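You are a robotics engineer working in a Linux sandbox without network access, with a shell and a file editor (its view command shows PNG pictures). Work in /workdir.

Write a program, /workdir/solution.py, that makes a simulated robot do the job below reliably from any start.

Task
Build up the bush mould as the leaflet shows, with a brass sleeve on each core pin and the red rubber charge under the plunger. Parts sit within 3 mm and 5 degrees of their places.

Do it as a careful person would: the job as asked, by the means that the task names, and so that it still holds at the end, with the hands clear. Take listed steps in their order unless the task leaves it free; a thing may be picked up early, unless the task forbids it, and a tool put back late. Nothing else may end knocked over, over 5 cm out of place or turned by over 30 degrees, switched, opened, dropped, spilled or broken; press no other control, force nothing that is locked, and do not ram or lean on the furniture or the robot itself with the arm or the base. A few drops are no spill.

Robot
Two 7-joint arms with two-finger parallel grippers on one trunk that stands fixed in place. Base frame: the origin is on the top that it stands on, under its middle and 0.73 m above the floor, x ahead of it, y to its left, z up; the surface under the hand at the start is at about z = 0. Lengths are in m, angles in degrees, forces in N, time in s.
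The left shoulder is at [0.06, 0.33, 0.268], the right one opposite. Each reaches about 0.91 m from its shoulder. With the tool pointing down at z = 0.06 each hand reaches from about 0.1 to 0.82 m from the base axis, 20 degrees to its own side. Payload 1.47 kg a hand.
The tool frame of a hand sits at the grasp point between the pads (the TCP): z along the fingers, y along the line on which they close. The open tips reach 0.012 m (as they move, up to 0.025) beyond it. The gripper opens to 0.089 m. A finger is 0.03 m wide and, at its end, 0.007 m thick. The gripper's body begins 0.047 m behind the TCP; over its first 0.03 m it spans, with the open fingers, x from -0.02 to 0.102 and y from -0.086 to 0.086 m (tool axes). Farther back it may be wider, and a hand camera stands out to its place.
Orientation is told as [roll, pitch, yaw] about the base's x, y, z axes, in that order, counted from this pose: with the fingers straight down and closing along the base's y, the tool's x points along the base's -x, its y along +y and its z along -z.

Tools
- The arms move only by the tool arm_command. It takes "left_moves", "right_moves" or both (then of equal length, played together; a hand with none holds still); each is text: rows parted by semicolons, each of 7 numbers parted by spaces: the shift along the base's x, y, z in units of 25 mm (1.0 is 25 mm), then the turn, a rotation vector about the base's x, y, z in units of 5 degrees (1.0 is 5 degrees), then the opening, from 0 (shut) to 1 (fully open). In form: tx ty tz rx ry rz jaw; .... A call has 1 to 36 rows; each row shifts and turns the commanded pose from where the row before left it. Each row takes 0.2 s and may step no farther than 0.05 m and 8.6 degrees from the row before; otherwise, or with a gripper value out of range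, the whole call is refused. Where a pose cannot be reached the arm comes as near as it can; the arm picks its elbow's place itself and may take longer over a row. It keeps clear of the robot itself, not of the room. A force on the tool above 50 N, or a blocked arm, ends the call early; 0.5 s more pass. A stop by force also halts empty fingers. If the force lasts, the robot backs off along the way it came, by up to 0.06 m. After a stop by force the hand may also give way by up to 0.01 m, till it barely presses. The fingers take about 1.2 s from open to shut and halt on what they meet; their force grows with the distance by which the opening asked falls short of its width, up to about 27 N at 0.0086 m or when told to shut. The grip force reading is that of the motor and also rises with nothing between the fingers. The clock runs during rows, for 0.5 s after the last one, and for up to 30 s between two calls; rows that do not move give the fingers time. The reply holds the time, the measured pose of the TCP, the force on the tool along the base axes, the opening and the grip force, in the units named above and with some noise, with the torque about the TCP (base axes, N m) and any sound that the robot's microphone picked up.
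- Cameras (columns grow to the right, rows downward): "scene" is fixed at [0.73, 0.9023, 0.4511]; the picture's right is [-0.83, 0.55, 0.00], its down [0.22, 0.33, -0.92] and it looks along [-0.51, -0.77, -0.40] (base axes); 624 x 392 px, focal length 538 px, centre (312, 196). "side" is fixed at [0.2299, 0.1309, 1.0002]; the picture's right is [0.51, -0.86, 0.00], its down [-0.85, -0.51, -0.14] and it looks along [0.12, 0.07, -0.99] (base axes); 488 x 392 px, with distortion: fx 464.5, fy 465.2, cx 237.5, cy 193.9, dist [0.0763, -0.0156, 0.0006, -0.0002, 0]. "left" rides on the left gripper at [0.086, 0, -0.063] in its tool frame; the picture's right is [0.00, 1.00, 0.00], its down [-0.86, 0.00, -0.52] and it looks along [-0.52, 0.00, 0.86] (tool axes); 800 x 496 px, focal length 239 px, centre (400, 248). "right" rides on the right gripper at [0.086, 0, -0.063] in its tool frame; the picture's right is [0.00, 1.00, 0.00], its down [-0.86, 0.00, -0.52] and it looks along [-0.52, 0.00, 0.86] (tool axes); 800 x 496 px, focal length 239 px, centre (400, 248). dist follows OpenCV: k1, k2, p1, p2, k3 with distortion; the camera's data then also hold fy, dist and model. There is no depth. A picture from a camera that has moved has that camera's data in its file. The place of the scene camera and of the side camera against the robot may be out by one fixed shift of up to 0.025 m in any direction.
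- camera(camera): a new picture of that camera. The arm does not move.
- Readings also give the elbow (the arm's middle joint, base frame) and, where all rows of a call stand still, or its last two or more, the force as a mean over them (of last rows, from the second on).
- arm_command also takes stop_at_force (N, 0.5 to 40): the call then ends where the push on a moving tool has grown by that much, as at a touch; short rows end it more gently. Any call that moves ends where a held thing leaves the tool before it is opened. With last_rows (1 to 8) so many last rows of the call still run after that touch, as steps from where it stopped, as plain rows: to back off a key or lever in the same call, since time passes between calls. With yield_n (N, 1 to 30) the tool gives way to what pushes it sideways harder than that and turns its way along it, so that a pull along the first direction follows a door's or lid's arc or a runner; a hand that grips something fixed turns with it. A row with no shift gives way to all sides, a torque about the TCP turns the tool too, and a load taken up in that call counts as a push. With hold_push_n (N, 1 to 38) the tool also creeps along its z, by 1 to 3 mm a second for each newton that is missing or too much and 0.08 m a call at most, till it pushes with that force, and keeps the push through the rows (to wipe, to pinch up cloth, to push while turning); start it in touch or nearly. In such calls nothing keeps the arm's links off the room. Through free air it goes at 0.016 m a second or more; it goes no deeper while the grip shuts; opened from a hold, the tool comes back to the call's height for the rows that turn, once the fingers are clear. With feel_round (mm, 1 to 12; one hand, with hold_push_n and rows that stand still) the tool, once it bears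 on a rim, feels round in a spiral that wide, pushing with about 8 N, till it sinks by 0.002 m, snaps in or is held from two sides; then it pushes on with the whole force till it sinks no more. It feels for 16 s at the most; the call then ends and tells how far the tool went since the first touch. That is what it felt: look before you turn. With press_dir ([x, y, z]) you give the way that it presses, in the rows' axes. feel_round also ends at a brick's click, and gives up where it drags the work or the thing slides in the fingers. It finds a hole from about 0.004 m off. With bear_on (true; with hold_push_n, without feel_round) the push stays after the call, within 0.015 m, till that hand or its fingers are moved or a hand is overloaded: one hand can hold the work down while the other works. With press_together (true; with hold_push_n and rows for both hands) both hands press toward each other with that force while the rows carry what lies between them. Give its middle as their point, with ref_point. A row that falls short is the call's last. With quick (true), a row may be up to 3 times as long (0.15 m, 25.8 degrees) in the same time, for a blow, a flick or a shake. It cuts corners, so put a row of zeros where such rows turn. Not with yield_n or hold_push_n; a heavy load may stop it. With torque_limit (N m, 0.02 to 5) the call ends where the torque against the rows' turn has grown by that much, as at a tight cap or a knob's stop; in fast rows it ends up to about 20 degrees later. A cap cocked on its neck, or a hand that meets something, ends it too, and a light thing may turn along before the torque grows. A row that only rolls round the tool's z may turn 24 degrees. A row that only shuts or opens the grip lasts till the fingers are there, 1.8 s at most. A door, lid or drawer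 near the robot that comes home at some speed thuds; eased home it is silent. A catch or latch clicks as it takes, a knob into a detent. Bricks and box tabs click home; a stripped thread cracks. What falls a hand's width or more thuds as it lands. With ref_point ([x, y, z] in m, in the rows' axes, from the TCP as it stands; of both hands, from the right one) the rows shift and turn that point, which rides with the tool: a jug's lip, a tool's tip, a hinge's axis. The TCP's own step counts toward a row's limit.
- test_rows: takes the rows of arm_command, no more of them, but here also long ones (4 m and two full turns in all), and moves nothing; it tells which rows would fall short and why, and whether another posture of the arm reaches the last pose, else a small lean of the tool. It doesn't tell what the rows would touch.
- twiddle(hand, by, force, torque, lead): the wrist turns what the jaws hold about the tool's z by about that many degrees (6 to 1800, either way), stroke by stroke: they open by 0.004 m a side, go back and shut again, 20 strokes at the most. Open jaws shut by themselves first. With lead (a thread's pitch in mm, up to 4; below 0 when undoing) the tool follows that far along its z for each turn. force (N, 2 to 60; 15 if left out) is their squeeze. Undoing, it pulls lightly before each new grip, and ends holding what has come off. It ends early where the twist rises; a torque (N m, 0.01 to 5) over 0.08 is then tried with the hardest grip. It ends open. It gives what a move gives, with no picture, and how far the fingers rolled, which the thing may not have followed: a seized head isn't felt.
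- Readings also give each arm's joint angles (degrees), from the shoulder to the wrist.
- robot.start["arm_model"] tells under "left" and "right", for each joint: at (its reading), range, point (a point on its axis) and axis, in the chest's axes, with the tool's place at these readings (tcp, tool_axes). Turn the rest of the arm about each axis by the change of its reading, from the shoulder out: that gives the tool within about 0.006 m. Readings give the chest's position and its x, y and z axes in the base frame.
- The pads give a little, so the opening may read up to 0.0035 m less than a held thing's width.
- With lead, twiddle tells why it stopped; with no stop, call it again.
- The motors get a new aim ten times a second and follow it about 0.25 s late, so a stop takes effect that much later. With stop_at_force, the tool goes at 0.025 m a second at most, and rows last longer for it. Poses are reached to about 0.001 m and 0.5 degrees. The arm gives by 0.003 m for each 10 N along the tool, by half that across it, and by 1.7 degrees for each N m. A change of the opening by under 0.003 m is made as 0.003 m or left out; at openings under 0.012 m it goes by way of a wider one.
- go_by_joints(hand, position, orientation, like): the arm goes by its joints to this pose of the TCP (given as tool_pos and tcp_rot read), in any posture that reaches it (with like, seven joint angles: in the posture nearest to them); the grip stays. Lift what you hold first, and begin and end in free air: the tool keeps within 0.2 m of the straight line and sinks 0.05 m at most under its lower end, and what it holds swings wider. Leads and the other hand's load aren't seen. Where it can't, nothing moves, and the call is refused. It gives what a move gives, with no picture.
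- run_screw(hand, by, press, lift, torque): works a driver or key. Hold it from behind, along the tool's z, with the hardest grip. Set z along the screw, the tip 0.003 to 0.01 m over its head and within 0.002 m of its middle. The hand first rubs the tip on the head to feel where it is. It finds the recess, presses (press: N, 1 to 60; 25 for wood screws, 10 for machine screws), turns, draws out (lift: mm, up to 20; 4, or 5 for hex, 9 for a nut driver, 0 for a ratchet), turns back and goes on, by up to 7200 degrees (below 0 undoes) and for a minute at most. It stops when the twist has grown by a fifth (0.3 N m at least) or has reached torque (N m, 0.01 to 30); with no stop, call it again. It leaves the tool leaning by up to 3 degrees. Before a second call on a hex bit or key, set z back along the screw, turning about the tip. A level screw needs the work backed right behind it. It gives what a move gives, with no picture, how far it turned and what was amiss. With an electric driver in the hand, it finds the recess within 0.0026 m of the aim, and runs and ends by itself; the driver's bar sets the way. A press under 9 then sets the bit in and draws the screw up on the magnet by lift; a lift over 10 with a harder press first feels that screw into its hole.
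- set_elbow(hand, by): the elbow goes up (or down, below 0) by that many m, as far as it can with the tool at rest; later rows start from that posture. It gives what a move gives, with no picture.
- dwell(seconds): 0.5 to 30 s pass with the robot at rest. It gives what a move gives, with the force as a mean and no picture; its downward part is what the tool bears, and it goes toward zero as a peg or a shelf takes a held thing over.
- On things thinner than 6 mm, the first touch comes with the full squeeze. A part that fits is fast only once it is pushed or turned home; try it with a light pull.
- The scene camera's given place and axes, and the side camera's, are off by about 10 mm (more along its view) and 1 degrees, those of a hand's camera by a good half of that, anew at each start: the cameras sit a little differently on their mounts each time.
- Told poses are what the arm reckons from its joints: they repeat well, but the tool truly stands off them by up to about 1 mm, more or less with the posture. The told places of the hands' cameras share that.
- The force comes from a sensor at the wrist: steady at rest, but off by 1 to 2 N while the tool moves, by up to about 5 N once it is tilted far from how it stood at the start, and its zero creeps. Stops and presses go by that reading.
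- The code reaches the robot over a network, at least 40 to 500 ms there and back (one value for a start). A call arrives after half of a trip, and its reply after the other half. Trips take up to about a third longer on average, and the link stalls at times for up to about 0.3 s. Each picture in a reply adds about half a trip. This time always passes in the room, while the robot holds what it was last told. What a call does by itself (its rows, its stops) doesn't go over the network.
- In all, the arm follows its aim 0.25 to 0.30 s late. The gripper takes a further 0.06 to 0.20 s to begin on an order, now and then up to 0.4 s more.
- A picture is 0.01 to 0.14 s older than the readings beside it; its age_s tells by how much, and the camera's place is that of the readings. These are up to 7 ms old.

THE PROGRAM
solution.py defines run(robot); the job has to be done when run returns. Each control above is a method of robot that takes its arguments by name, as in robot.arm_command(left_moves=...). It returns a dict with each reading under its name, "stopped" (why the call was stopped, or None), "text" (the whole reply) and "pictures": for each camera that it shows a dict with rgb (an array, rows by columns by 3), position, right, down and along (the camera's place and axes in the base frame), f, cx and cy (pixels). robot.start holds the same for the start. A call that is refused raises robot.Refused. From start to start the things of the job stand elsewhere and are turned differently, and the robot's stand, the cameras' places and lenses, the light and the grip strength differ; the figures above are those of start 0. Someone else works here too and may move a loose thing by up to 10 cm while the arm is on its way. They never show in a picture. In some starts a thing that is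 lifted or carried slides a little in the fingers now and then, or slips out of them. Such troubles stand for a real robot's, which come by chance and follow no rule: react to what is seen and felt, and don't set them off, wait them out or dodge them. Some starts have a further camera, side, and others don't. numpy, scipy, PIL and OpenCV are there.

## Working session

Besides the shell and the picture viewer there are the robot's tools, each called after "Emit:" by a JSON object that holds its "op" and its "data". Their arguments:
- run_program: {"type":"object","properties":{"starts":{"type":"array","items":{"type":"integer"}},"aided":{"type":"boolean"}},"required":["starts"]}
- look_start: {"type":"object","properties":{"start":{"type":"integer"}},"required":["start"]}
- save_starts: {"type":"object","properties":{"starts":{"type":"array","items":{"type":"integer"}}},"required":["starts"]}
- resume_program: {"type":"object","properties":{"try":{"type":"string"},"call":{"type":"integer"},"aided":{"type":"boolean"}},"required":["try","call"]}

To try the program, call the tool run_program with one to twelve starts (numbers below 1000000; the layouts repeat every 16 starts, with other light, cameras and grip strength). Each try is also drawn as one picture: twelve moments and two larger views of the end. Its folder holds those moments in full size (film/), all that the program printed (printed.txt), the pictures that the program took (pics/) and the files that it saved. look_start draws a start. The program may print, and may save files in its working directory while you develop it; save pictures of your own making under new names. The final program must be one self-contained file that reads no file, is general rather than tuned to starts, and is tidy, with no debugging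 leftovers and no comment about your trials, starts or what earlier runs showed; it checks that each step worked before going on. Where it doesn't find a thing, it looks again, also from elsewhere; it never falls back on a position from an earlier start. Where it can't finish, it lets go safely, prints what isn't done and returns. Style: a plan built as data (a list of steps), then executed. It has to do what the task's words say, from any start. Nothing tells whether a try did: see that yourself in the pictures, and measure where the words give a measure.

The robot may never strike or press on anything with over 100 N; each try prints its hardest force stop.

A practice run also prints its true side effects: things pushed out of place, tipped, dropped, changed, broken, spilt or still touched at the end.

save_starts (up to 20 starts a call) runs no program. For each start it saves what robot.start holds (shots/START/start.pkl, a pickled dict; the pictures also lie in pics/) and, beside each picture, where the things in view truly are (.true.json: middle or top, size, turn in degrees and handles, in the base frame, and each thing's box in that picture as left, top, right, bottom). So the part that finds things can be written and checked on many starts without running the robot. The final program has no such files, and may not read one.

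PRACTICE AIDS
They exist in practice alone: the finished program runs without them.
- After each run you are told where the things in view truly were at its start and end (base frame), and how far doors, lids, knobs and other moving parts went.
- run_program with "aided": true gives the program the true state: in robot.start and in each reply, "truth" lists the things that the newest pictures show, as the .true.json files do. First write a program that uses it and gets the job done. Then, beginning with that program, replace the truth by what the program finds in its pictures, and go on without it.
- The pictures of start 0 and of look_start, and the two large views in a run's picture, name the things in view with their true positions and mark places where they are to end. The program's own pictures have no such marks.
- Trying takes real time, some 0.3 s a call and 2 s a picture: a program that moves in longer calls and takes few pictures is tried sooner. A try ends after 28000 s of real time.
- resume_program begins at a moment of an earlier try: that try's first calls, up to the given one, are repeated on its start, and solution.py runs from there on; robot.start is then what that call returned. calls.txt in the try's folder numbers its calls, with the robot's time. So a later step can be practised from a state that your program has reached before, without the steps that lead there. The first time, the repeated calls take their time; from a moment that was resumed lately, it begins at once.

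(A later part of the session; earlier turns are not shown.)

```bash
cd /workdir && cat src/d_arm.py src/e_sight.py
```

```text
# ---------------------------------------------------------------------------------------------------
# The arms
# ---------------------------------------------------------------------------------------------------

FULL_OPENING = 0.0887
ROW_SHIFT, ROW_TURN, ROWS_A_CALL = 0.025, 5.0, 36
JOINT_LOW = np.array([-165, -105, -165, 36, -120, 8, -166])
JOINT_HIGH = np.array([165, 105, 165, 179, 120, 165, 166])
FACING_IN = pose(yaw=180) @ DOWN
PARKED = {"left": (65, 0.30, 0.40), "right": (-15, 0.26, 0.40)}  # bearing, radius and height about the shoulder


def tip_reach(opening):
    """How far the finger tips stand beyond the TCP; they swing on 55 mm links."""
    return -0.0297 + np.sqrt(0.055 ** 2 - (opening / 2 - 0.009) ** 2)


def finger_boxes(opening):
    """Both fingers with their links, as boxes (low, high) in the tool frame."""
    tip, inner = tip_reach(opening), opening / 2
    outer = min(inner + 0.05, 0.087)
    one = [((-0.015, inner, tip - 0.012), (0.015, inner + 0.007, tip)),
           ((-0.015, inner, tip - 0.046), (0.015, inner + 0.014, tip - 0.012)),
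           ((-0.014, inner, tip - 0.056), (0.014, inner + 0.026, tip - 0.040)),
           ((-0.014, inner, -0.090), (0.014, outer, tip - 0.056))]
    return one + [((lo[0], -hi[1], lo[2]), (hi[0], -lo[1], hi[2])) for lo, hi in one]


PALM_BOX = ((-0.028, -0.054, -0.090), (0.028, 0.054, -0.045))
HAND_BOXES = [PALM_BOX,
              ((-0.039, -0.055, -0.175), (0.039, 0.055, -0.085)),
              ((-0.058, -0.019, -0.125), (-0.025, 0.019, -0.073)),
              ((0.035, -0.016, -0.125), (0.108, 0.016, -0.056))]
HAND_CORNERS = np.vstack([corners(*box) for box in HAND_BOXES])


def camera_pose(picture):
    out = np.eye(4)
    out[:3, :3] = Rotation.from_matrix(np.c_[picture["right"], picture["down"], picture["along"]]).as_matrix()
    out[:3, 3] = picture["position"]
    return out


class Arm:
    """One arm: its kinematics, its newest readings and its moves."""

    def __init__(self, robot, name):
        self.robot, self.name = robot, name
        model, chest = robot.start["arm_model"][name], np.array(robot.start["chest position"])
        self.model_angles = np.array(model["at"])
        self.points = np.array(model["point"]) + chest
        self.axes = unit(np.array(model["axis"]))
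        self.model_tool = np.eye(4)
        self.model_tool[:3, :3] = Rotation.from_matrix(np.array(model["tool_axes"]).T).as_matrix()
        self.model_tool[:3, 3] = np.array(model["tcp"]) + chest
        self.shoulder = self.points[0]
        self.side = np.sign(self.shoulder[1])
        self.parked = self.from_polar(*PARKED[name])
        self.jaw = 1.0
        self.read(robot.start)
        self.lens = inverse(self.tool) @ camera_pose(robot.start["pictures"][name])
        self.mount = np.eye(4)  # from where the camera is told to be to where it truly is
        self.calibrated = False
        self.fell_short = False
        self.tried = []        # tool poses that were aimed at in this step; a retry prefers others
        self.held = None       # the thing in the fingers
        self.hold = None       # its pose in the tool frame, as last seen
        self.firm_hold = None  # and as it was gripped, or after it last slid

    @property
    def load(self):
        """The held thing where it now is."""
        return self.held and Thing(self.held.shape, self.tool @ self.hold)

    @property
    def grips(self):
        """Whether the held thing keeps the fingers apart."""
        return self.opening > self.held.shape.width - 0.0045

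    @property
    def twisted(self):
        """Whether the arm has wound itself far out of its elbow-up posture."""
        return np.abs(self.angles - self.postures(self.tool)[0][0])[2::2].max() > 75

    def read(self, reply):
        roll, pitch, yaw = reply[self.name + "_tcp_rot"]
        self.tool = pose(*reply[self.name + "_tool_pos"], yaw, pitch, roll) @ DOWN
        self.angles = np.array(reply[self.name + "_joint angles"])
        self.force = np.array(reply[self.name + "_ft_force"])
        self.opening = reply[self.name + "_gripper_width"]
        self.squeeze = reply[self.name + "_grasp_force"]
        log_reply(self, reply)  #DEV
        return reply["stopped"]

    def forward(self, angles):
        """Tool poses, joint points and joint axes for a batch of postures."""
        turns = np.radians(np.atleast_2d(angles) - self.model_angles)
        rotation, shift = np.tile(np.eye(3), (len(turns), 1, 1)), np.zeros((len(turns), 3))
        points, axes = [], []
        for point, axis, turn in zip(self.points, self.axes, turns.T):
            points.append(rotation @ point + shift)
            axes.append(rotation @ axis)
            rotation = rotation @ Rotation.from_rotvec(turn[:, None] * axis).as_matrix()
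            shift = points[-1] - rotation @ point
        tools = np.tile(np.eye(4), (len(turns), 1, 1))
        tools[:, :3, :3] = rotation @ self.model_tool[:3, :3]
        tools[:, :3, 3] = rotation @ self.model_tool[:3, 3] + shift
        return tools, np.stack(points, 1), np.stack(axes, 1)

    def postures(self, tools):
        """Elbow-up postures for a batch of tool poses, and which of them are within reach and limits."""
        tools = np.array(tools).reshape(-1, 4, 4)
        out = tools[:, :3, 3] - 0.25 * tools[:, :3, 2] - self.shoulder
        bearing = np.degrees(np.arctan2(out[:, 1], out[:, 0]))
        spin = wrap(np.degrees(np.arctan2(-tools[:, 0, 1], tools[:, 1, 1])) - bearing - 180)
        angles = np.tile([0.0, 0.0, 0.0, 130.0, 0.0, 55.0, 0.0], (len(tools), 1))
        angles[:, 0], angles[:, 6] = self.axes[0, 2] * bearing, -self.axes[0, 2] * spin
        moving = np.array([1, 1, 0, 1, 1, 1, 1])
        for _ in range(22):
            now, points, axes = self.forward(angles)
            turn = Rotation.from_matrix(tools[:, :3, :3] @ now[:, :3, :3].transpose(0, 2, 1)).as_rotvec()
            error = np.c_[tools[:, :3, 3] - now[:, :3, 3], 0.3 * turn]
            if np.abs(error).max() < 1e-4:
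                break
            rates = np.concatenate([np.cross(axes, now[:, None, :3, 3] - points), 0.3 * axes], 2) * moving[:, None]
            damped = rates.transpose(0, 2, 1) @ rates + 5e-5 * np.eye(6)
            step = (rates @ np.linalg.solve(damped, error[..., None]))[..., 0]
            angles += np.degrees(step * np.minimum(1, 0.4 / (np.abs(step).max(1, keepdims=True) + 1e-9)))
        angles[:, 6] = wrap(angles[:, 6])
        within = ((angles > JOINT_LOW) & (angles < JOINT_HIGH)).all(1)
        return angles, within & (np.linalg.norm(error, axis=1) < 0.5 * MM)

    def links(self, angles):
        """Balls (centres, radii) that cover the arm from its upper arm to its flange."""
        tools, points, _ = self.forward(angles)
        flange = tools[:, :3, 3] - 0.18 * tools[:, :3, 2]
        limbs = [(points[:, 1], points[:, 3], 0.075), (points[:, 3], points[:, 5], 0.068),
                 (points[:, 6] - 0.1 * tools[:, :3, 2], flange, 0.045)]
        shares = np.linspace(0, 1, 8)[1:]
        centres = [a + share * (b - a) for a, b, _ in limbs for share in shares]
        return np.stack(centres, 1), np.repeat([limb[2] for limb in limbs], len(shares))

    def to_polar(self, tool):
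        """A tool pose as bearing, radius, height, spin, pitch and roll about the shoulder."""
        x, y = tool[:2, 3] - self.shoulder[:2]
        bearing = np.degrees(np.arctan2(y, x))
        local = (pose(yaw=-bearing) @ tool @ inverse(FACING_IN))[:3, :3]
        return np.r_[bearing, np.hypot(x, y), tool[2, 3], Rotation.from_matrix(local).as_euler("ZYX", degrees=True)]

    def from_polar(self, bearing, radius, z, spin=0.0, pitch=0.0, roll=0.0):
        return pose(*self.shoulder[:2], yaw=bearing) @ pose(radius, 0, z, spin, pitch, roll) @ FACING_IN

    def rows(self, path):
        """The rows that lead from the present pose through the poses of a path."""
        rows, last = [], self.tool
        for tool in path:
            shift = (tool[:3, 3] - last[:3, 3]) / ROW_SHIFT
            turn = Rotation.from_matrix(tool[:3, :3] @ last[:3, :3].T).as_rotvec(degrees=True) / ROW_TURN
            count = int(max(np.linalg.norm(shift) / 1.9, np.linalg.norm(turn) / 1.65)) + 1
            rows += [" ".join(f"{value:.4f}" for value in [*shift / count, *turn / count, self.jaw])] * count
            last = tool
        return rows

    def follow(self, path, **options):
        """Moves through the poses of a path; gives the reason if it was stopped."""
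        rows = self.rows(path + [path[-1]] * 2)
        for first in range(0, len(rows), ROWS_A_CALL):
            moves = {self.name + "_moves": ";".join(rows[first:first + ROWS_A_CALL])}
            stopped = self.read(self.robot.arm_command(**moves, **options))
            if stopped:
                return stopped
        return None

    def straight(self, goal, step=0.02, **options):
        """Moves along a straight line, by about a step each row."""
        turn = Rotation.from_matrix(goal[:3, :3] @ self.tool[:3, :3].T).as_rotvec()
        shift = goal[:3, 3] - self.tool[:3, 3]
        count = int(max(np.linalg.norm(shift) / step, np.degrees(np.linalg.norm(turn)) / 5)) + 1
        path = []
        for share in np.arange(1, count + 1) / count:
            tool = twist(np.r_[0, 0, 0, share * turn]) @ self.tool
            tool[:3, 3] = self.tool[:3, 3] + share * shift
            path.append(tool)
        return self.follow(path, **options)

    def by_joints(self, goal):
        """Goes to a pose in the elbow-up posture; tells whether the robot found a way."""
        angles, _ = self.postures(goal)
        turn = Rotation.from_matrix((goal @ DOWN)[:3, :3]).as_euler("xyz", degrees=True)
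        try:
            return not self.read(self.robot.go_by_joints(hand=self.name, position=goal[:3, 3].tolist(),
                                                         orientation=turn.tolist(), like=angles[0].tolist()))
        except self.robot.Refused:
            return False

    def lift_elbow(self):
        """Brings the elbow back up if it has swung aside."""
        if abs(self.angles[2]) > 25:
            log("elbow")  #DEV
            self.read(self.robot.set_elbow(hand=self.name, by=0.1))

    def unwind(self):
        """Takes the hand high and near the shoulder, and from there into the parked posture."""
        log("UNWIND", self.angles.round().tolist())  #DEV
        bearing, radius, _, *turn = self.to_polar(self.tool)
        if not (self.straight(shifted(self.tool, z=0.1))
                or self.straight(self.from_polar(bearing, min(radius, 0.35), 0.42, *turn))):
            self.by_joints(self.parked)

    def set_opening(self, opening):
        self.jaw = float(np.clip(opening / FULL_OPENING, 0, 1))
        self.follow([self.tool])

    def release(self):
        self.held = None
        self.set_opening(self.opening + 0.009)

    def look(self):
        return View(self.robot.camera(camera=self.name)["pictures"][self.name], self)


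# ---------------------------------------------------------------------------------------------------
# Seeing: fitting known outlines to the pictures of the hand cameras
# ---------------------------------------------------------------------------------------------------

def spread(x, y, z, roll, pitch, yaw):
    """How far a pose may be off, in millimetres and degrees."""
    return np.r_[np.array([x, y, z]) * MM, np.radians([roll, pitch, yaw])]


STANDING = spread(15, 15, 0.5, 0.2, 0.2, 8)
STANDING_ROD = spread(15, 15, 0.5, 0.2, 0.2, 0.01)
LEANING_ROD = spread(15, 15, 10, 0.01, 20, 8)
CAMERA_MOUNT = spread(6, 6, 8, 0.6, 0.6, 0.6)


class View:
    """A picture of a hand camera, with the hand's state when it was taken."""

    def __init__(self, picture, arm):
        self.arm, self.opening, self.told = arm, arm.opening, camera_pose(picture)
        self.tool = self.told @ inverse(arm.lens)
        self.load = arm.held and Thing(arm.held.shape, self.tool @ arm.hold)
        self.focal, self.centre = picture["f"], np.array([picture["cx"], picture["cy"]]) - 0.5
        self.image = cv2.GaussianBlur(picture["rgb"].astype(np.float32), (0, 0), 0.7)
        self.size = np.array(self.image.shape[1::-1])
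        log_view(self, picture)  #DEV

    @property
    def camera(self):
        return self.told @ self.arm.mount

    def project(self, points):
        """Pixels of points, and which of them lie in the picture."""
        local = apply(inverse(self.camera), points)
        pixels = local[..., :2] / np.maximum(local[..., 2:], 1e-3) * self.focal + self.centre
        return pixels, (local[..., 2] > 0.058) & ((pixels > 3) & (pixels < self.size - 4)).all(-1)

    def behind_hand(self, points, grown=1.5 * MM):
        back = inverse(self.tool)
        eye, points = apply(back, self.camera[:3, 3]), apply(back, points)
        hidden = np.zeros(len(points), bool)
        for low, high in finger_boxes(self.opening) + [PALM_BOX]:
            hidden |= crosses_box(eye, points, np.array(low) - grown, np.array(high) + grown)
        return hidden

    def covered(self, points, grown=1.5 * MM):
        """Which points lie behind the hand or what it holds."""
        hidden = self.behind_hand(points, grown)
        return hidden | self.load.hides(self.camera[:3, 3], points, grown) if self.load else hidden

    def sample(self, pixels):
        pixels = pixels.astype(np.float32)
        return cv2.remap(self.image, pixels[..., 0], pixels[..., 1], cv2.INTER_LINEAR, borderMode=cv2.BORDER_REPLICATE)

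    def visible_edges(self, thing, scene):
        """The unhidden outline of a thing: its points, their pixels, the normals there, the darker sides."""
        eye = self.camera[:3, 3]
        step = np.clip(5 * np.linalg.norm(thing.middle - eye) / self.focal, 0.002, 0.008)
        points, directions, dark_left = outline(thing.shape, apply(inverse(thing.pose), eye), step)
        points, directions = apply(thing.pose, points), directions @ thing.pose[:3, :3].T
        pixels, seen = self.project(points)
        run = self.project(points + 0.1 * MM * directions)[0] - pixels
        seen &= np.linalg.norm(run, axis=1) > 0.3 * 0.1 * MM * self.focal / np.linalg.norm(points - eye, axis=1)
        if seen.any():
            seen &= ~(self.behind_hand(points, 0.5 * MM) if thing is self.arm.held else self.covered(points))
            if not (thing.shape.radius or thing.shape.rounding):
                seen &= ~thing.hides(eye, points)
            for other in scene:
                if other not in (thing, self.arm.held) and np.linalg.norm(other.middle - thing.middle) < 0.2:
                    seen &= ~other.hides(eye, points)
        normals = unit(run[seen])[:, ::-1] * (-1, 1)
        return points[seen], pixels[seen], normals, dark_left[seen]

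    def find_edges(self, pixels, normals, dark_left, reach):
        """How far along each normal the likeliest edge lies, and how plain it is (0 to 1)."""
        offsets = np.arange(-2 * reach - 1.5, 2 * reach + 1.6, 0.5)
        lines = pixels[:, None] + offsets[:, None] * normals[:, None]
        sideways = normals[:, None, ::-1] * (1, -1)
        profile = sum(self.sample(lines + side * sideways) for side in (-1.2, 0, 1.2)) / 3
        change = profile[:, 2:] - profile[:, :-2]
        slope = np.linalg.norm(change, axis=2)
        before, here, after = slope[:, :-2], slope[:, 1:-1], slope[:, 2:]
        contrast = here / (profile[:, 2:-2].mean(2) + 60)
        plain = contrast ** 2 / (contrast ** 2 + 0.035 ** 2) * ((here >= before) & (here > after))
        plain *= ~dark_left[:, None] | (change[:, 1:-1].sum(2) > 0)
        places = offsets[2:-2] + 0.25 * (before - after) / np.minimum(before - 2 * here + after, -1e-6)
        liking = plain * np.minimum(contrast, 0.4) ** 0.3 * np.exp(-0.5 * (offsets[2:-2] / reach) ** 2)
        best = np.arange(len(pixels)), liking.argmax(1)
        return np.where(plain[best] > 0, places[best], 0), plain[best]


@dataclass
class Unknown:
    """Things that move as one, with the pivot and the spread of their doubtful pose."""
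    things: list
    pivot: np.ndarray
    spread: np.ndarray
    moved: np.ndarray = field(default_factory=lambda: np.zeros(6))

    def move(self, step):
        motion = self.pivot @ twist(step) @ inverse(self.pivot)
        self.pivot, self.moved = motion @ self.pivot, self.moved + step
        for thing in self.things:
            thing.pose = motion @ thing.pose


def resting(things):
    """The doubt about a group that rests on something level."""
    root = things[0]
    return Unknown(things, pose(*root.middle[:2], root.pose[2, 3], heading(root.pose)),
                   STANDING_ROD if root.shape.radius and root.upright else STANDING)


def fit(views, unknowns, scene=(), reach=6.0, calibrate=None):
    """Draws the outlines of things onto the edges in pictures; an arm's camera mount may be fitted as well."""
    count = 6 * len(unknowns) + 6
    stiffness = np.concatenate([unknown.spread for unknown in unknowns] + [CAMERA_MOUNT]) ** -2.0
    mount_moved = np.zeros(6)
    for reach in np.r_[np.geomspace(reach, 1.2, 2 + int(2 * np.log2(reach))), 1.2]:
        rates, misses, weights = [], [], []
        for (index, unknown), view in itertools.product(enumerate(unknowns), views):
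            for thing in unknown.things:
                points, pixels, normals, dark_left = view.visible_edges(thing, scene)
                if len(points) < 4:
                    continue
                miss, plain = view.find_edges(pixels, normals, dark_left, reach)
                local = apply(inverse(view.camera), points)
                pull = np.c_[normals * view.focal, -((pixels - view.centre) * normals).sum(1)] / local[:, 2:]
                turned = pull @ view.camera[:3, :3].T @ unknown.pivot[:3, :3]
                rate = np.zeros((len(points), count))
                rate[:, 6 * index:6 * index + 6] = np.c_[turned, np.cross(apply(inverse(unknown.pivot), points), turned)]
                if view.arm is calibrate:
                    rate[:, -6:] = -np.c_[pull, np.cross(local, pull)]
                rates.append(rate), misses.append(miss), weights.append(plain)
        if not rates:
            return
        rates, misses, weights = np.vstack(rates), np.concatenate(misses), np.concatenate(weights)
        moved, step = np.concatenate([unknown.moved for unknown in unknowns] + [mount_moved]), np.zeros(count)
        for scale in np.array([1.0, 0.7, 0.5, 0.4, 0.4]) * reach:
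            trust = weights / (1 + ((misses - rates @ step) / scale) ** 2) ** 2 / (1 + reach / 2) ** 2
            step = np.linalg.solve(rates.T @ (rates * trust[:, None]) + np.diag(stiffness),
                                   rates.T @ (trust * misses) - stiffness * moved)
        for index, unknown in enumerate(unknowns):
            unknown.move(step[6 * index:6 * index + 6])
        if calibrate:
            calibrate.mount, mount_moved = calibrate.mount @ twist(step[-6:]), mount_moved + step[-6:]


def support(views, things, scene=()):
    """The share of the things' visible outlines that lies on edges in the pictures, in both directions alike."""
    total, count = 0.0, 4
    for view in views:
        met, expected = np.zeros((2, 2)), 0.5 * np.eye(2)
        for thing in things:
            _, pixels, normals, dark_left = view.visible_edges(thing, scene)
            if len(pixels):
                miss, plain = view.find_edges(pixels, normals, dark_left, 1.0)
                met += normals.T @ (normals * (plain * np.exp(-0.5 * miss ** 2))[:, None])
                expected += normals.T @ normals
        total += (np.trace(expected) - 1) * np.sqrt(max(np.linalg.det(met), 0) / np.linalg.det(expected))
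        count += np.trace(expected) - 1
    return float(total / count)


def move_group(things, frame):
    motion = frame @ inverse(things[0].pose)
    for thing in things:
        thing.pose = motion @ thing.pose


def best_fit(views, things, scene, pivot, doubt, starts, reach, solids=()):
    """Fits a group from several starts about a pivot; keeps the best result outside the solids, gives its support."""
    before, results = things[0].pose, []
    for start in starts:
        move_group(things, pivot @ start @ inverse(pivot) @ before)
        fit(views, [Unknown(things, pivot @ start, doubt)], scene, reach)
        possible = not any(things[0].overlaps(solid) for solid in solids)
        results.append((support(views, things, scene) if possible else 0.0, things[0].pose))
    share, frame = max(results, key=lambda result: result[0])
    move_group(things, frame)
    return share


def fit_resting(views, things, scene, starts, reach=4.0, solids=()):
    """Fits a group by moving it along the level face that it rests on; gives its support."""
    before, doubt = things[0].pose, resting(things)
    share = best_fit(views, things, scene, doubt.pivot, doubt.spread, starts, reach, solids)
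    after = things[0].pose @ inverse(before) @ doubt.pivot
    move_group(things, pose(*after[:2, 3], doubt.pivot[2, 3], heading(after)) @ inverse(doubt.pivot) @ before)
    return share


def fit_leaning(views, rod, scene, solids):
    """Fits a lying rod as one that leans on something, with either end down; gives its support."""
    shape, middle = rod.shape, rod.middle
    starts = [pose(z=shape.radius + shape.height / 2 * abs(np.sin(np.radians(slope))) - middle[2], pitch=slope)
              for slope in (-45, -30, -15, 15, 30, 45)]
    pivot = pose(*middle, bearing_of(rod.pose[:, 2]))
    share = best_fit(views, [rod], scene, pivot, LEANING_ROD, starts, 5.0, solids)
    rod.pose = pose(*rod.middle, bearing_of(rod.pose[:, 2]), tilt(rod.pose)) @ pose(z=-shape.height / 2)
    return share if rod.bottom > -0.003 else 0.0
```

```bash
cd /workdir && cat src/f_search.py src/g_plan.py
```

```text
# ---------------------------------------------------------------------------------------------------
# Searching: where on the bench do the pictures look like a thing?
# ---------------------------------------------------------------------------------------------------

WORK_AREA = ((0.0, -0.30), (1.0, 0.80))
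REACHED_AREA = ((-0.1, -0.8), (1.0, 0.9))
LEAFLET_AREA = ((0.2, -0.6), (1.1, 0.6))


def ramp(values, low, high):
    return np.clip((values - low) / (high - low), 0, 1)


def colour_layers(tones):
    """How much each pixel is of each colour, from log colours relative to the bench's."""
    light, red, blue = tones.mean(-1), tones[..., 0] - tones[..., 1], tones[..., 2] - tones[..., 1]
    grey = ramp(np.abs(red), 0.25, 0.13) * ramp(np.abs(blue - 0.04), 0.25, 0.14)
    return {"black": ramp(light, -0.6, -1.2), "dark": ramp(light, -0.2, -0.55) * grey,
            "steel": ramp(light, -0.6, -0.3) * grey, "blue": ramp(blue - red, 0.3, 0.5),
            "red": ramp(red, 0.32, 0.5), "brass": ramp(blue, -0.18, -0.4) * ramp(red, 0.5, 0.35)}


def bench_colour(view):
    """The colour of the bare bench in a picture: the brighter half of what it shows of the work area."""
    grid = np.mgrid[0.05:0.9:0.01, -0.1:0.5:0.01, 0:1].reshape(3, -1).T
    pixels, seen = view.project(grid)
    seen &= ~view.covered(grid)
    colours = view.sample(pixels[seen][None])[0] if seen.sum() > 20 else view.image.reshape(-1, 3)
    return np.median(colours[colours.sum(1) >= np.median(colours.sum(1))], axis=0)


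def hand_mask(view):
    """0 where the hand or its load covers a picture, else 1."""
    columns, rows = np.meshgrid(*(np.arange(2, size, 4) for size in view.size))
    rays = np.c_[(np.c_[columns.ravel(), rows.ravel()] - view.centre) / view.focal, np.ones(rows.size)]
    free = ~view.covered(apply(view.camera, rays), 4 * MM).reshape(rows.shape)
    return cv2.resize(free.astype(np.float32), tuple(view.size))


def marks(layer, weight, points, directions=None):
    """Template marks (layer, point, direction, weight) that share a weight."""
    directions = [None] * len(points) if directions is None else directions
    return [(layer, point, direction, weight / len(points)) for point, direction in zip(points, directions)]


def level_loop(length, width, z):
    return corners((-length / 2, -width / 2, z), (length / 2, width / 2, z))[[0, 4, 6, 2]]


def template(shape):
    """The marks by which a thing that stands on the bench is known."""
    top = shape.height
    if shape is LEAFLET:
        rules = [(on_leaflet(-0.2, up), on_leaflet(0.2, up)) for up in LEAFLET_RULES[1:5]]
        picture = np.array([on_leaflet(x, 0.047) for x in (0.035, 0.05, 0.15, 0.165)])
        return marks("edge", 2.0, *along_edges(rules, 0.02)) + marks("blue", 0.5, picture)
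    if shape is SLEEVE:
        out = marks("black", 0.3, np.array([(0, 0, top)]))
        for z in top * np.array([0.35, 0.6, 0.85]):
            out += marks(shape.colour, 0.3, circle(0, 0, z, shape.radius / 2, 4))
            out += marks(shape.colour, -0.3, circle(0, 0, z, shape.radius + 0.007, 8))
        return out
    if shape.radius:
        return (marks(shape.name, 1.0, np.outer([0.15, 0.4, 0.65, 0.9], (0, 0, top)))
                + marks("edge", 0.5, *along_loop(circle(0, 0, top, shape.radius - TAPER / 2, 24), 0.003)))
    out = marks("edge", 1.0, *along_loop(level_loop(shape.length, shape.width, top), 0.008))
    face = along_loop(level_loop(shape.length - 0.014, shape.width - 0.014, top), 0.016)[0]
    if shape.colour:
        out += marks(shape.colour, 0.7, face) + marks("busy", -0.3, face)
    if shape.colour not in ("", "steel"):
        out += marks(shape.colour, -0.5, along_loop(level_loop(shape.length + 0.02, shape.width + 0.02, top), 0.02)[0])
    if shape.colour and shape.holes:
        out += marks("black", 0.5, np.array([(x, y, top) for x, y, _ in shape.holes]))
    return out


def fallen_template(shape):
    """The marks of a thing that lies on its side, along x."""
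    if not shape.radius:
        thing, above = Thing(shape, on_side(shape)), np.array([0, 0, 1.0])
        points, directions = along_edges([apply(thing.pose, edge) for edge in straight_edges(shape)], 0.006)
        seen = ~thing.hides(above, points) & (np.abs(directions[:, 2]) < 0.5) & (points[:, 2] > 0.008)
        return marks("edge", 1.0, points[seen], directions[seen])
    length, size = shape.height, shape.radius
    ends = level_loop(length, 2 * size, size)
    axis = along_edges([((-length / 2, 0, size), (length / 2, 0, size))], 0.004)
    around = along_loop(level_loop(length + 0.012, 2 * size + 0.012, size), 0.006)[0]
    colour = {SLEEVE: "brass", GUIDE_PIN: "black", CORE_PIN: "busy"}[shape]
    return (marks("edge", 0.7, *along_edges([ends[:2], ends[2:]], 0.004))
            + marks("edge", 0.5, *along_edges([ends[1:3], ends[::3]], 0.003))
            + marks(colour, 0.6, axis[0]) + marks(colour, -0.4, around))


def joint_template(things):
    """The marks of a thing with what is set into it, as far as they show from above, in the frame of the first."""
    out = []
    for thing in things:
        if len(things) > 1 and thing.shape in (CORE_PIN, SLEEVE):
            continue
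        local = inverse(things[0].pose) @ thing.pose
        for layer, point, direction, weight in template(thing.shape):
            place = apply(thing.pose, point)
            if not any(other.hides(place + (0, 0, 1), place[None])[0] for other in things if other is not thing):
                out.append((layer, apply(local, point), None if direction is None else local[:3, :3] @ direction, weight))
    return out


def flanks(layers, rays, radius):
    """How much each cell lies between two edges that run away from the camera, as an upright rod's do."""
    x, y = unit(rays).astype(np.float32).transpose(2, 0, 1)
    along_ray = layers["cos"] * (x * x - y * y) + layers["sin"] * 2 * x * y
    rows, columns = np.indices(x.shape, np.float32)
    return np.minimum(*(cv2.remap(along_ray, columns + side * x, rows - side * y, cv2.INTER_LINEAR)
                        for side in (radius, -radius)))


class Chart:
    """Pictures laid onto level planes over a part of the bench, and averaged there."""

    MARGIN = 0.1

    def __init__(self, views, area, cell):
        self.views = [(view, bench_colour(view), hand_mask(view)) for view in views]
        self.cell, self.origin = cell, np.array(area[0]) - self.MARGIN
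        self.xs, self.ys = (np.arange(low - self.MARGIN, high + self.MARGIN, cell) for low, high in zip(*area))
        self.levels = {}

    def grid(self, z):
        return np.stack(np.meshgrid(self.xs, self.ys, [z], indexing="ij"), -1)[:, :, 0]

    def level(self, z):
        """The layers of the plane at a height: colours, edges by their doubled angle, busyness and pins."""
        z = round(z / self.cell) * self.cell
        if z not in self.levels:
            grid, sums, total = self.grid(z), {}, 0.02 * len(self.views)
            for view, bench, mask in self.views:
                pixels, seen = view.project(grid)
                weight = seen * cv2.remap(mask, *pixels.astype(np.float32).transpose(2, 0, 1), cv2.INTER_LINEAR)
                weight = (weight * unit(grid - view.camera[:3, 3])[..., 2] ** 2).astype(np.float32)
                tones = np.log((view.sample(pixels) + 15) / (bench + 15))
                across, along = (cv2.Sobel(tones, -1, *order) / 8 for order in ((0, 1), (1, 0)))
                scale = 1 / ((across ** 2 + along ** 2).sum(2) + 0.06 ** 2)
                layers = colour_layers(tones) | {
                    "cos": (along ** 2 - across ** 2).sum(2) * scale, "sin": -2 * (across * along).sum(2) * scale,
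                    "busy": 1 - 0.06 ** 2 * scale}
                for pin in (CORE_PIN, GUIDE_PIN):
                    layers[pin.name] = flanks(layers, (grid - view.camera[:3, 3])[..., :2], pin.radius / self.cell)
                for name, layer in layers.items():
                    sums[name] = sums.get(name, 0) + weight * layer
                total = total + weight
            self.levels[z] = {name: cv2.GaussianBlur(layer / total, (0, 0), 0.7) for name, layer in sums.items()}
        return self.levels[z]

    def bare_spots(self, things):
        """Places of the bench around some things, each with the radius that is bare but for those things."""
        layers, every = self.level(0.0), int(0.02 / self.cell)
        taken = np.any([thing.contains(self.grid(0.0), 0.02) for thing in things], 0)
        bare = taken | (layers["steel"] > 0.5) & (layers["busy"] < 0.3)
        radius = cv2.distanceTransform(bare.astype(np.uint8), cv2.DIST_L2, 3) * self.cell
        regions = cv2.connectedComponents((radius > 0.02).astype(np.uint8))[1]
        radius[regions != np.bincount(regions[taken & (regions > 0)], minlength=1).argmax()] = 0
        return np.dstack([self.grid(0.0)[..., :2], radius])[::every, ::every].reshape(-1, 3)

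    def best_poses(self, pattern, period, count, z=0.0, solids=()):
        """The free poses at a height at which a template fits best, each with its share of the full score."""
        size = max(np.hypot(*mark[1][:2]) for mark in pattern)
        pad = int(size / self.cell) + 2
        padded = {}
        shape = len(self.xs), len(self.ys)
        best, best_yaw = np.full(shape, -1.0), np.zeros(shape)
        for yaw in np.linspace(0, period, int(np.radians(period) * size / (1.8 * self.cell)) + 1, endpoint=False):
            turn, score = pose(yaw=yaw), np.zeros(shape, np.float32)
            for layer, point, direction, weight in pattern:
                terms = [(layer, weight)]
                if layer == "edge":
                    doubled = 2 * (np.arctan2(direction[1], direction[0]) + np.radians(yaw))
                    terms = [("cos", weight * np.cos(doubled)), ("sin", weight * np.sin(doubled))]
                x, y = np.rint(apply(turn, point)[:2] / self.cell).astype(int) + pad
                for name, factor in terms:
                    key = name, round(point[2] / self.cell)
                    if key not in padded:
                        padded[key] = np.pad(self.level(z + point[2])[name], pad)
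                    score += np.float32(factor) * padded[key][x:x + shape[0], y:y + shape[1]]
            best_yaw[score > best] = yaw
            best = np.maximum(best, score)
        if solids:
            best[np.any([thing.contains(self.grid(z + 0.004), 0.003) for thing in solids], 0)] = -1
        if z:
            best[~np.any([thing.contains(self.grid(z - 0.001)) for thing in solids], 0)] = -1
        edge, apart = int(self.MARGIN / self.cell), int(min(0.012 + size / 8, size) / self.cell)
        inner = best[edge:-edge, edge:-edge]
        poses, full = [], sum(max(mark[3], 0) for mark in pattern)
        for _ in range(count):
            x, y = np.array(np.unravel_index(inner.argmax(), inner.shape)) + edge
            if best[x, y] > 0:
                poses.append((pose(self.xs[x], self.ys[y], z, best_yaw[x, y]), best[x, y] / full))
            best[max(x - apart, 0):x + apart + 1, max(y - apart, 0):y + apart + 1] = -1
        return poses


# ---------------------------------------------------------------------------------------------------
# Planning: room for the hand, grips and routes
# ---------------------------------------------------------------------------------------------------

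TRAVEL_HEIGHT = 0.098  # what hangs lowest from a hand passes over every pin at this height
UPRIGHT_RISE = 0.032   # so far up a hand always goes straight, to get off pins and out of holes
PAD_DEPTH = 0.008      # from the finger tips to the middle of what they hold
GRAZING = 0.0012       # how close the tips come to the face that a rod lies on


def balls(points, radius):
    return np.c_[points, np.full(len(points), radius)]


def trunk_balls(arms):
    """The arms' columns and the mast between them."""
    mast = [balls(spaced((0, 0, 0), (0, 0, 0.06), 0.01), 0.049),
            balls(spaced((-0.09, 0, 0.098), (0.058, 0, 0.098), 0.01), 0.032),
            balls(spaced((0, 0, 0.11), (-0.2, 0, 0.76), 0.02), 0.035)]
    return np.vstack(mast + [balls(spaced((*arm.shoulder[:2], 0), arm.shoulder, 0.015), 0.068) for arm in arms])


class Room:
    """What one arm has to keep clear of while the other one is parked."""

    def __init__(self, arm, arms, things):
        self.arm = arm
        bulky = [trunk_balls(arms)]
        for other in arms:
            if other is not arm:
                there = distance(other.tool, other.parked) < 0.02
                centres, radii = other.links(other.angles if there else other.postures(other.parked)[0])
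                bulky += [np.c_[centres[0], radii + 0.02], balls([other.shoulder], 0.14),
                          balls(apply(other.parked, [(0, 0, -0.02), (0.03, 0, -0.1)]), 0.11)]
        bulky += [balls(thing.skin(), 0.008) for thing in things if thing.shape is LEAFLET]
        self.bulky = np.vstack(bulky)
        self.all = np.vstack(bulky + [balls(thing.skin(), 0) for thing in things if thing.shape is not LEAFLET])

    def around(self, frame, boxes):
        """The least gap between some boxes in a frame and anything in the room, up to 3 cm."""
        low, high = np.array(boxes).transpose(1, 0, 2)
        local = (self.all[:, :3] - frame[:3, 3]) @ frame[:3, :3]
        reach = self.all[:, 3:] + 0.03
        near = ((local > low.min(0) - reach) & (local < high.max(0) + reach)).all(1)
        outside = np.maximum(np.maximum(low[:, None] - local[near], local[near] - high[:, None]), 0)
        return (np.linalg.norm(outside, axis=2) - self.all[near, 3]).min(initial=0.03)

    def hand_gap(self, tool, opening):
        over_bench = apply(tool, HAND_CORNERS)[:, 2].min()
        return min(over_bench, self.around(tool, finger_boxes(opening) + HAND_BOXES))

    def load_gap(self, shape, frame):
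        return self.around(frame, [((-shape.length / 2, -shape.width / 2, 0),
                                    (shape.length / 2, shape.width / 2, shape.height))])

    def arm_gap(self, angles):
        """The least gap around the wrist and forearm of a posture."""
        centres, radii = self.arm.links(angles)
        beyond = np.linalg.norm(centres[0] - self.arm.shoulder, axis=1) > 0.22
        apart = np.linalg.norm(centres[0][beyond, None] - self.bulky[:, :3], axis=2)
        return min((apart - radii[beyond, None] - self.bulky[:, 3]).min(), (centres[0, :, 2] - radii).min())

    def gap(self, tools, opening):
        """The least gap around the arm and its load over some tool poses; negative if one is out of reach."""
        postures, reached = self.arm.postures(tools)
        if not reached.all():
            return -1.0
        gaps = [min(self.hand_gap(tool, opening), self.arm_gap(angles)) for tool, angles in zip(tools, postures)]
        if self.arm.held:
            gaps += [self.load_gap(self.arm.held.shape, tool @ self.arm.hold) for tool in tools]
        return min(gaps)

    def way_up(self, tool, opening, height, upright=UPRIGHT_RISE):
        """Poses that lead up by a height, and the hand's least gap; where it is tight they back out along the tool."""
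        rises, ways = np.linspace(0, height, int(height / 0.015) + 2)[1:], []
        for drift in (np.zeros(2), tool[:2, 2] / min(tool[2, 2], -0.7)):
            way = [shifted(tool, *drift * max(rise - upright, 0), rise) for rise in rises]
            ways.append((way, min(self.hand_gap(stop, opening) for stop in way)))
            if ways[-1][1] > min(0.005, self.hand_gap(tool, opening) - MM):
                break
        return max(ways, key=lambda way: way[1])

    def route(self, goal, opening):
        """A free path from the tool's pose to a goal, swinging about the shoulder; None if there is none."""
        arm = self.arm
        start, end = arm.to_polar(arm.tool), arm.to_polar(goal)
        needed = min(0.012, self.gap([goal], opening) - MM, max(self.gap([arm.tool], opening), 0) - MM)
        if needed < -MM:
            return None
        for rise, (inner, outer) in itertools.product((0, 0.05, 0.12, 0.2, 0.28), ((0, 1), (0.3, 0.55), (0.3, 0.36))):
            stops = [start, start.copy(), end.copy(), end]
            for stop in stops[1:3]:
                stop[1] = np.clip(stop[1], inner, outer)
                stop[2] = max(stop[2], min(start[2], end[2]) + rise)
            path = []
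            for a, b in zip(stops, stops[1:]):
                change = np.abs(b - a)
                count = max(np.hypot(np.radians(change[0]) * max(a[1], b[1]), np.hypot(*change[1:3])) / 0.03,
                            (abs((b - a)[0] + (b - a)[3]) + change[4:].sum()) / 7.5)
                path += [arm.from_polar(*stop) for stop in np.linspace(a, b, int(np.ceil(count)) + 1)[1:]]
            path = path or [goal]
            if self.gap(path[:-1] or path, opening) >= needed:
                return path
        return None


def pad_frame(shape):
    """The middle of the pads in the tool frame, when they hold a shape."""
    return pose(z=tip_reach(shape.width) - PAD_DEPTH)


def pads_over_tips(slant):
    """How high the middle of the pads is over their lowest corner when the tool slants."""
    return PAD_DEPTH * np.cos(np.radians(slant)) + 0.015 * abs(np.sin(np.radians(slant)))


def lowest_tip(tool, opening):
    return apply(tool, np.vstack([corners(*box) for box in finger_boxes(opening)[::4]]))[:, 2].min()


def raised(tool, height):
    """The tool moved straight up or down till its open finger tips are at a height."""
    return shifted(tool, z=height - lowest_tip(tool, 0.02))


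def turns_of(shape):
    """The turns about the upright that leave a thing looking the same."""
    return [pose(yaw=yaw) for yaw in (range(0, 360, 15) if shape.radius else (0, 180))]


@dataclass
class Grip:
    pads: np.ndarray         # the middle of the pads in the thing's frame, with the tool's axes
    span: float              # how wide the thing is between the fingers
    margin: float            # the room on each side of it as they come down
    cost: float
    skew: float = 0.0        # a sideways lean at the pick only, for the farthest reach
    arm: Arm = None
    turn: np.ndarray = None  # which way round the thing is taken

    @property
    def opening(self):
        return min(self.span + 2 * self.margin, FULL_OPENING)

    def pick_tool(self, thing):
        return thing.pose @ self.turn @ self.pads @ pose(roll=self.skew) @ inverse(pad_frame(thing.shape))

    def hold(self, thing, tool):
        """The thing's pose in the tool frame once the fingers have shut at a pose and drawn it between them."""
        off = inverse(thing.pose @ self.turn @ self.pads) @ tool @ pad_frame(thing.shape)
        pitch = np.degrees(np.arctan2(off[0, 2], off[2, 2]))
        return pad_frame(thing.shape) @ inverse(self.pads @ pose(off[0, 3], 0, off[2, 3], pitch=pitch))


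def bearing_offset(shape, tips, lean):
    """How far aside of their middle leaning pads bear on a flat part."""
    pad = apply(pose(z=tips + pads_over_tips(lean), pitch=lean), np.mgrid[-15:16, 0:1, -8:30].reshape(3, -1).T * MM)
    return 0.0 if shape.radius else pad[pad[:, 2] < shape.height, 0].mean()


def upright_grips(shape, tip_heights, centred=False, skews=(0,)):
    """Grips from above on a standing part, with the pads bearing on its middle or beside it."""
    offsets = (0,) if shape.radius or centred else (0, -0.012, 0.012, -0.024, 0.024)
    grips = []
    for (rank, tips), lean in itertools.product(enumerate(tip_heights), (0, 7, -7, 14, -14, 21, -21, 28, -28)):
        pads = pose(-bearing_offset(shape, tips, lean), 0, tips + pads_over_tips(lean), pitch=lean) @ DOWN
        for offset, margin, skew in itertools.product(offsets, (0.007, 0.0035), skews):
            cost = 0.8 * rank + (lean / 16) ** 2 + (offset / 0.014) ** 2 + 0.6 * (margin < 0.005) + (skew / 9) ** 2
            if not (skew and (offset or rank or margin < 0.005)):
                grips.append(Grip(shifted(pads, offset), shape.width, margin, cost, skew))
    return grips


def lying_grips(shape):
    """Slanting grips by the pads' corners, which let a lying rod be stood up."""
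    grips = []
    for margin, side, lean, along in itertools.product((0.013, 0.008, 0.004), (1, -1), (30, 38, 45, 52, 60), (0, 0.012, -0.012)):
        over = GRAZING + pads_over_tips(90 - lean) - shape.radius
        tips = max(shape.height / 2 - 0.016, 0.002) + along
        pads = pose(side * over, 0, tips + pads_over_tips(lean), pitch=side * lean) @ DOWN
        hand = apply(pads @ inverse(pad_frame(shape)), HAND_CORNERS)
        if 0.002 <= tips <= max(shape.height - 0.024, 0.002) and hand[:, 2].min() > 0.007:
            grips.append(Grip(pads, shape.width, margin, 100 * (0.013 - margin) + ((lean - 38) / 15) ** 2 + 50 * abs(along)))
    return grips


def scooping_grips(shape):
    """Grips from above at any angle to a lying rod, which only get it out of a corner."""
    grips = []
    for margin, angle, lean, aside in itertools.product((0.008, 0.003), range(0, 180, 15), (0, 15, -15, 30, -30),
                                                        (0, 0.007, -0.007, 0.014, -0.014)):
        across, along = np.abs([np.cos(np.radians(angle)), np.sin(np.radians(angle))])
        if abs(aside + 0.015 * np.sign(lean)) < 0.016:
            pads = pose(shape.radius - GRAZING - pads_over_tips(lean), 0, shape.height / 2, pitch=90)
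            grips.append(Grip(pads @ pose(yaw=angle) @ pose(aside, pitch=lean), across * shape.width + along * shape.height,
                              margin, 100 * (0.008 - margin + abs(aside)) + along + 2 * across * along + (lean / 20) ** 2))
    return grips


def best_pose(room, tools, width, opening, clear_height, bound, upright=np.inf):
    """Of some tool poses, the one that is best reached from above and has most room: (cost, index)."""
    above = [shifted(tool, z=clear_height) for tool in tools]
    postures, reached = room.arm.postures(tools + above)
    elbow, wrist = postures[:len(tools), 3], postures[:len(tools), 6]
    strain = 0.4 * (wrist / 180) ** 2 + 0.5 * ramp(elbow, 55, 36) + 0.5 * ramp(elbow, 172, 179)
    for tried in room.arm.tried:
        strain += [float(distance(tool, tried) < 0.015 and angle_between(tool, tried) < 20) for tool in tools]
    best = bound, None
    for index in sorted(np.flatnonzero(reached.reshape(2, -1).all(0)), key=lambda index: strain[index]):
        tool = tools[index]
        if strain[index] >= best[0]:
            break
        gap = min(room.hand_gap(tool, opening), room.hand_gap(tool, width) + MM)
        if gap > MM and lowest_tip(tool, width) > 0:
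            gap = min(gap, room.arm_gap(postures[index]), room.arm_gap(postures[len(tools) + index]),
                      room.way_up(tool, opening, clear_height, upright)[1])
            cost = strain[index] + 4 * ramp(gap, 0.008, 0) ** 2
            if gap > MM and cost < best[0]:
                best = cost, index
    return best


def best_place(room, shape, tool, target, floor, bound=20.0):
    """Which way round a thing, held by a tool pose in its frame, is best set at a target: (cost, turn)."""
    turns, clear_height = turns_of(shape), max(TRAVEL_HEIGHT - target[2, 3], 0.04)
    places = [target @ turn @ tool for turn in turns]
    places = [shifted(place, z=max(0, floor + 0.005 - lowest_tip(place, shape.width))) for place in places]
    cost, index = best_pose(room, places, shape.width, shape.width + 0.008, clear_height, bound)
    return cost, None if index is None else turns[index]


def plan_grip(rooms, thing, grips, target=None, floor=0.0):
    """The easiest of some grips that takes a thing and, if there is a target, sets it there above a floor."""
    shape, turns, best = thing.shape, turns_of(thing.shape), None
    clear_height = max(TRAVEL_HEIGHT - thing.bottom, 0.04)
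    if not thing.upright:
        turns = [end @ pose(yaw=yaw) for end in (pose(), pose(z=shape.height, roll=180)) for yaw in (0, 180)]
    options = [(arm_cost + grip.cost, room, grip) for room, arm_cost in rooms for grip in grips]
    for cost, room, grip in sorted(options, key=lambda option: option[0]):
        bound = (best.cost if best else 20.0) - cost
        if bound <= 0:
            break
        picks = [replace(grip, turn=turn).pick_tool(thing) for turn in turns]
        pick_cost, pick = best_pose(room, picks, shape.width, grip.opening, clear_height, bound, UPRIGHT_RISE)
        place_cost, turn = 0.0, pose()
        if pick is not None and target is not None:
            tool = grip.pads @ inverse(pad_frame(shape))
            place_cost, turn = best_place(room, shape, tool, target, floor, bound - pick_cost)
        if pick is not None and turn is not None:
            best = replace(grip, cost=cost + pick_cost + place_cost, arm=room.arm, turn=turns[pick])
    return best
```

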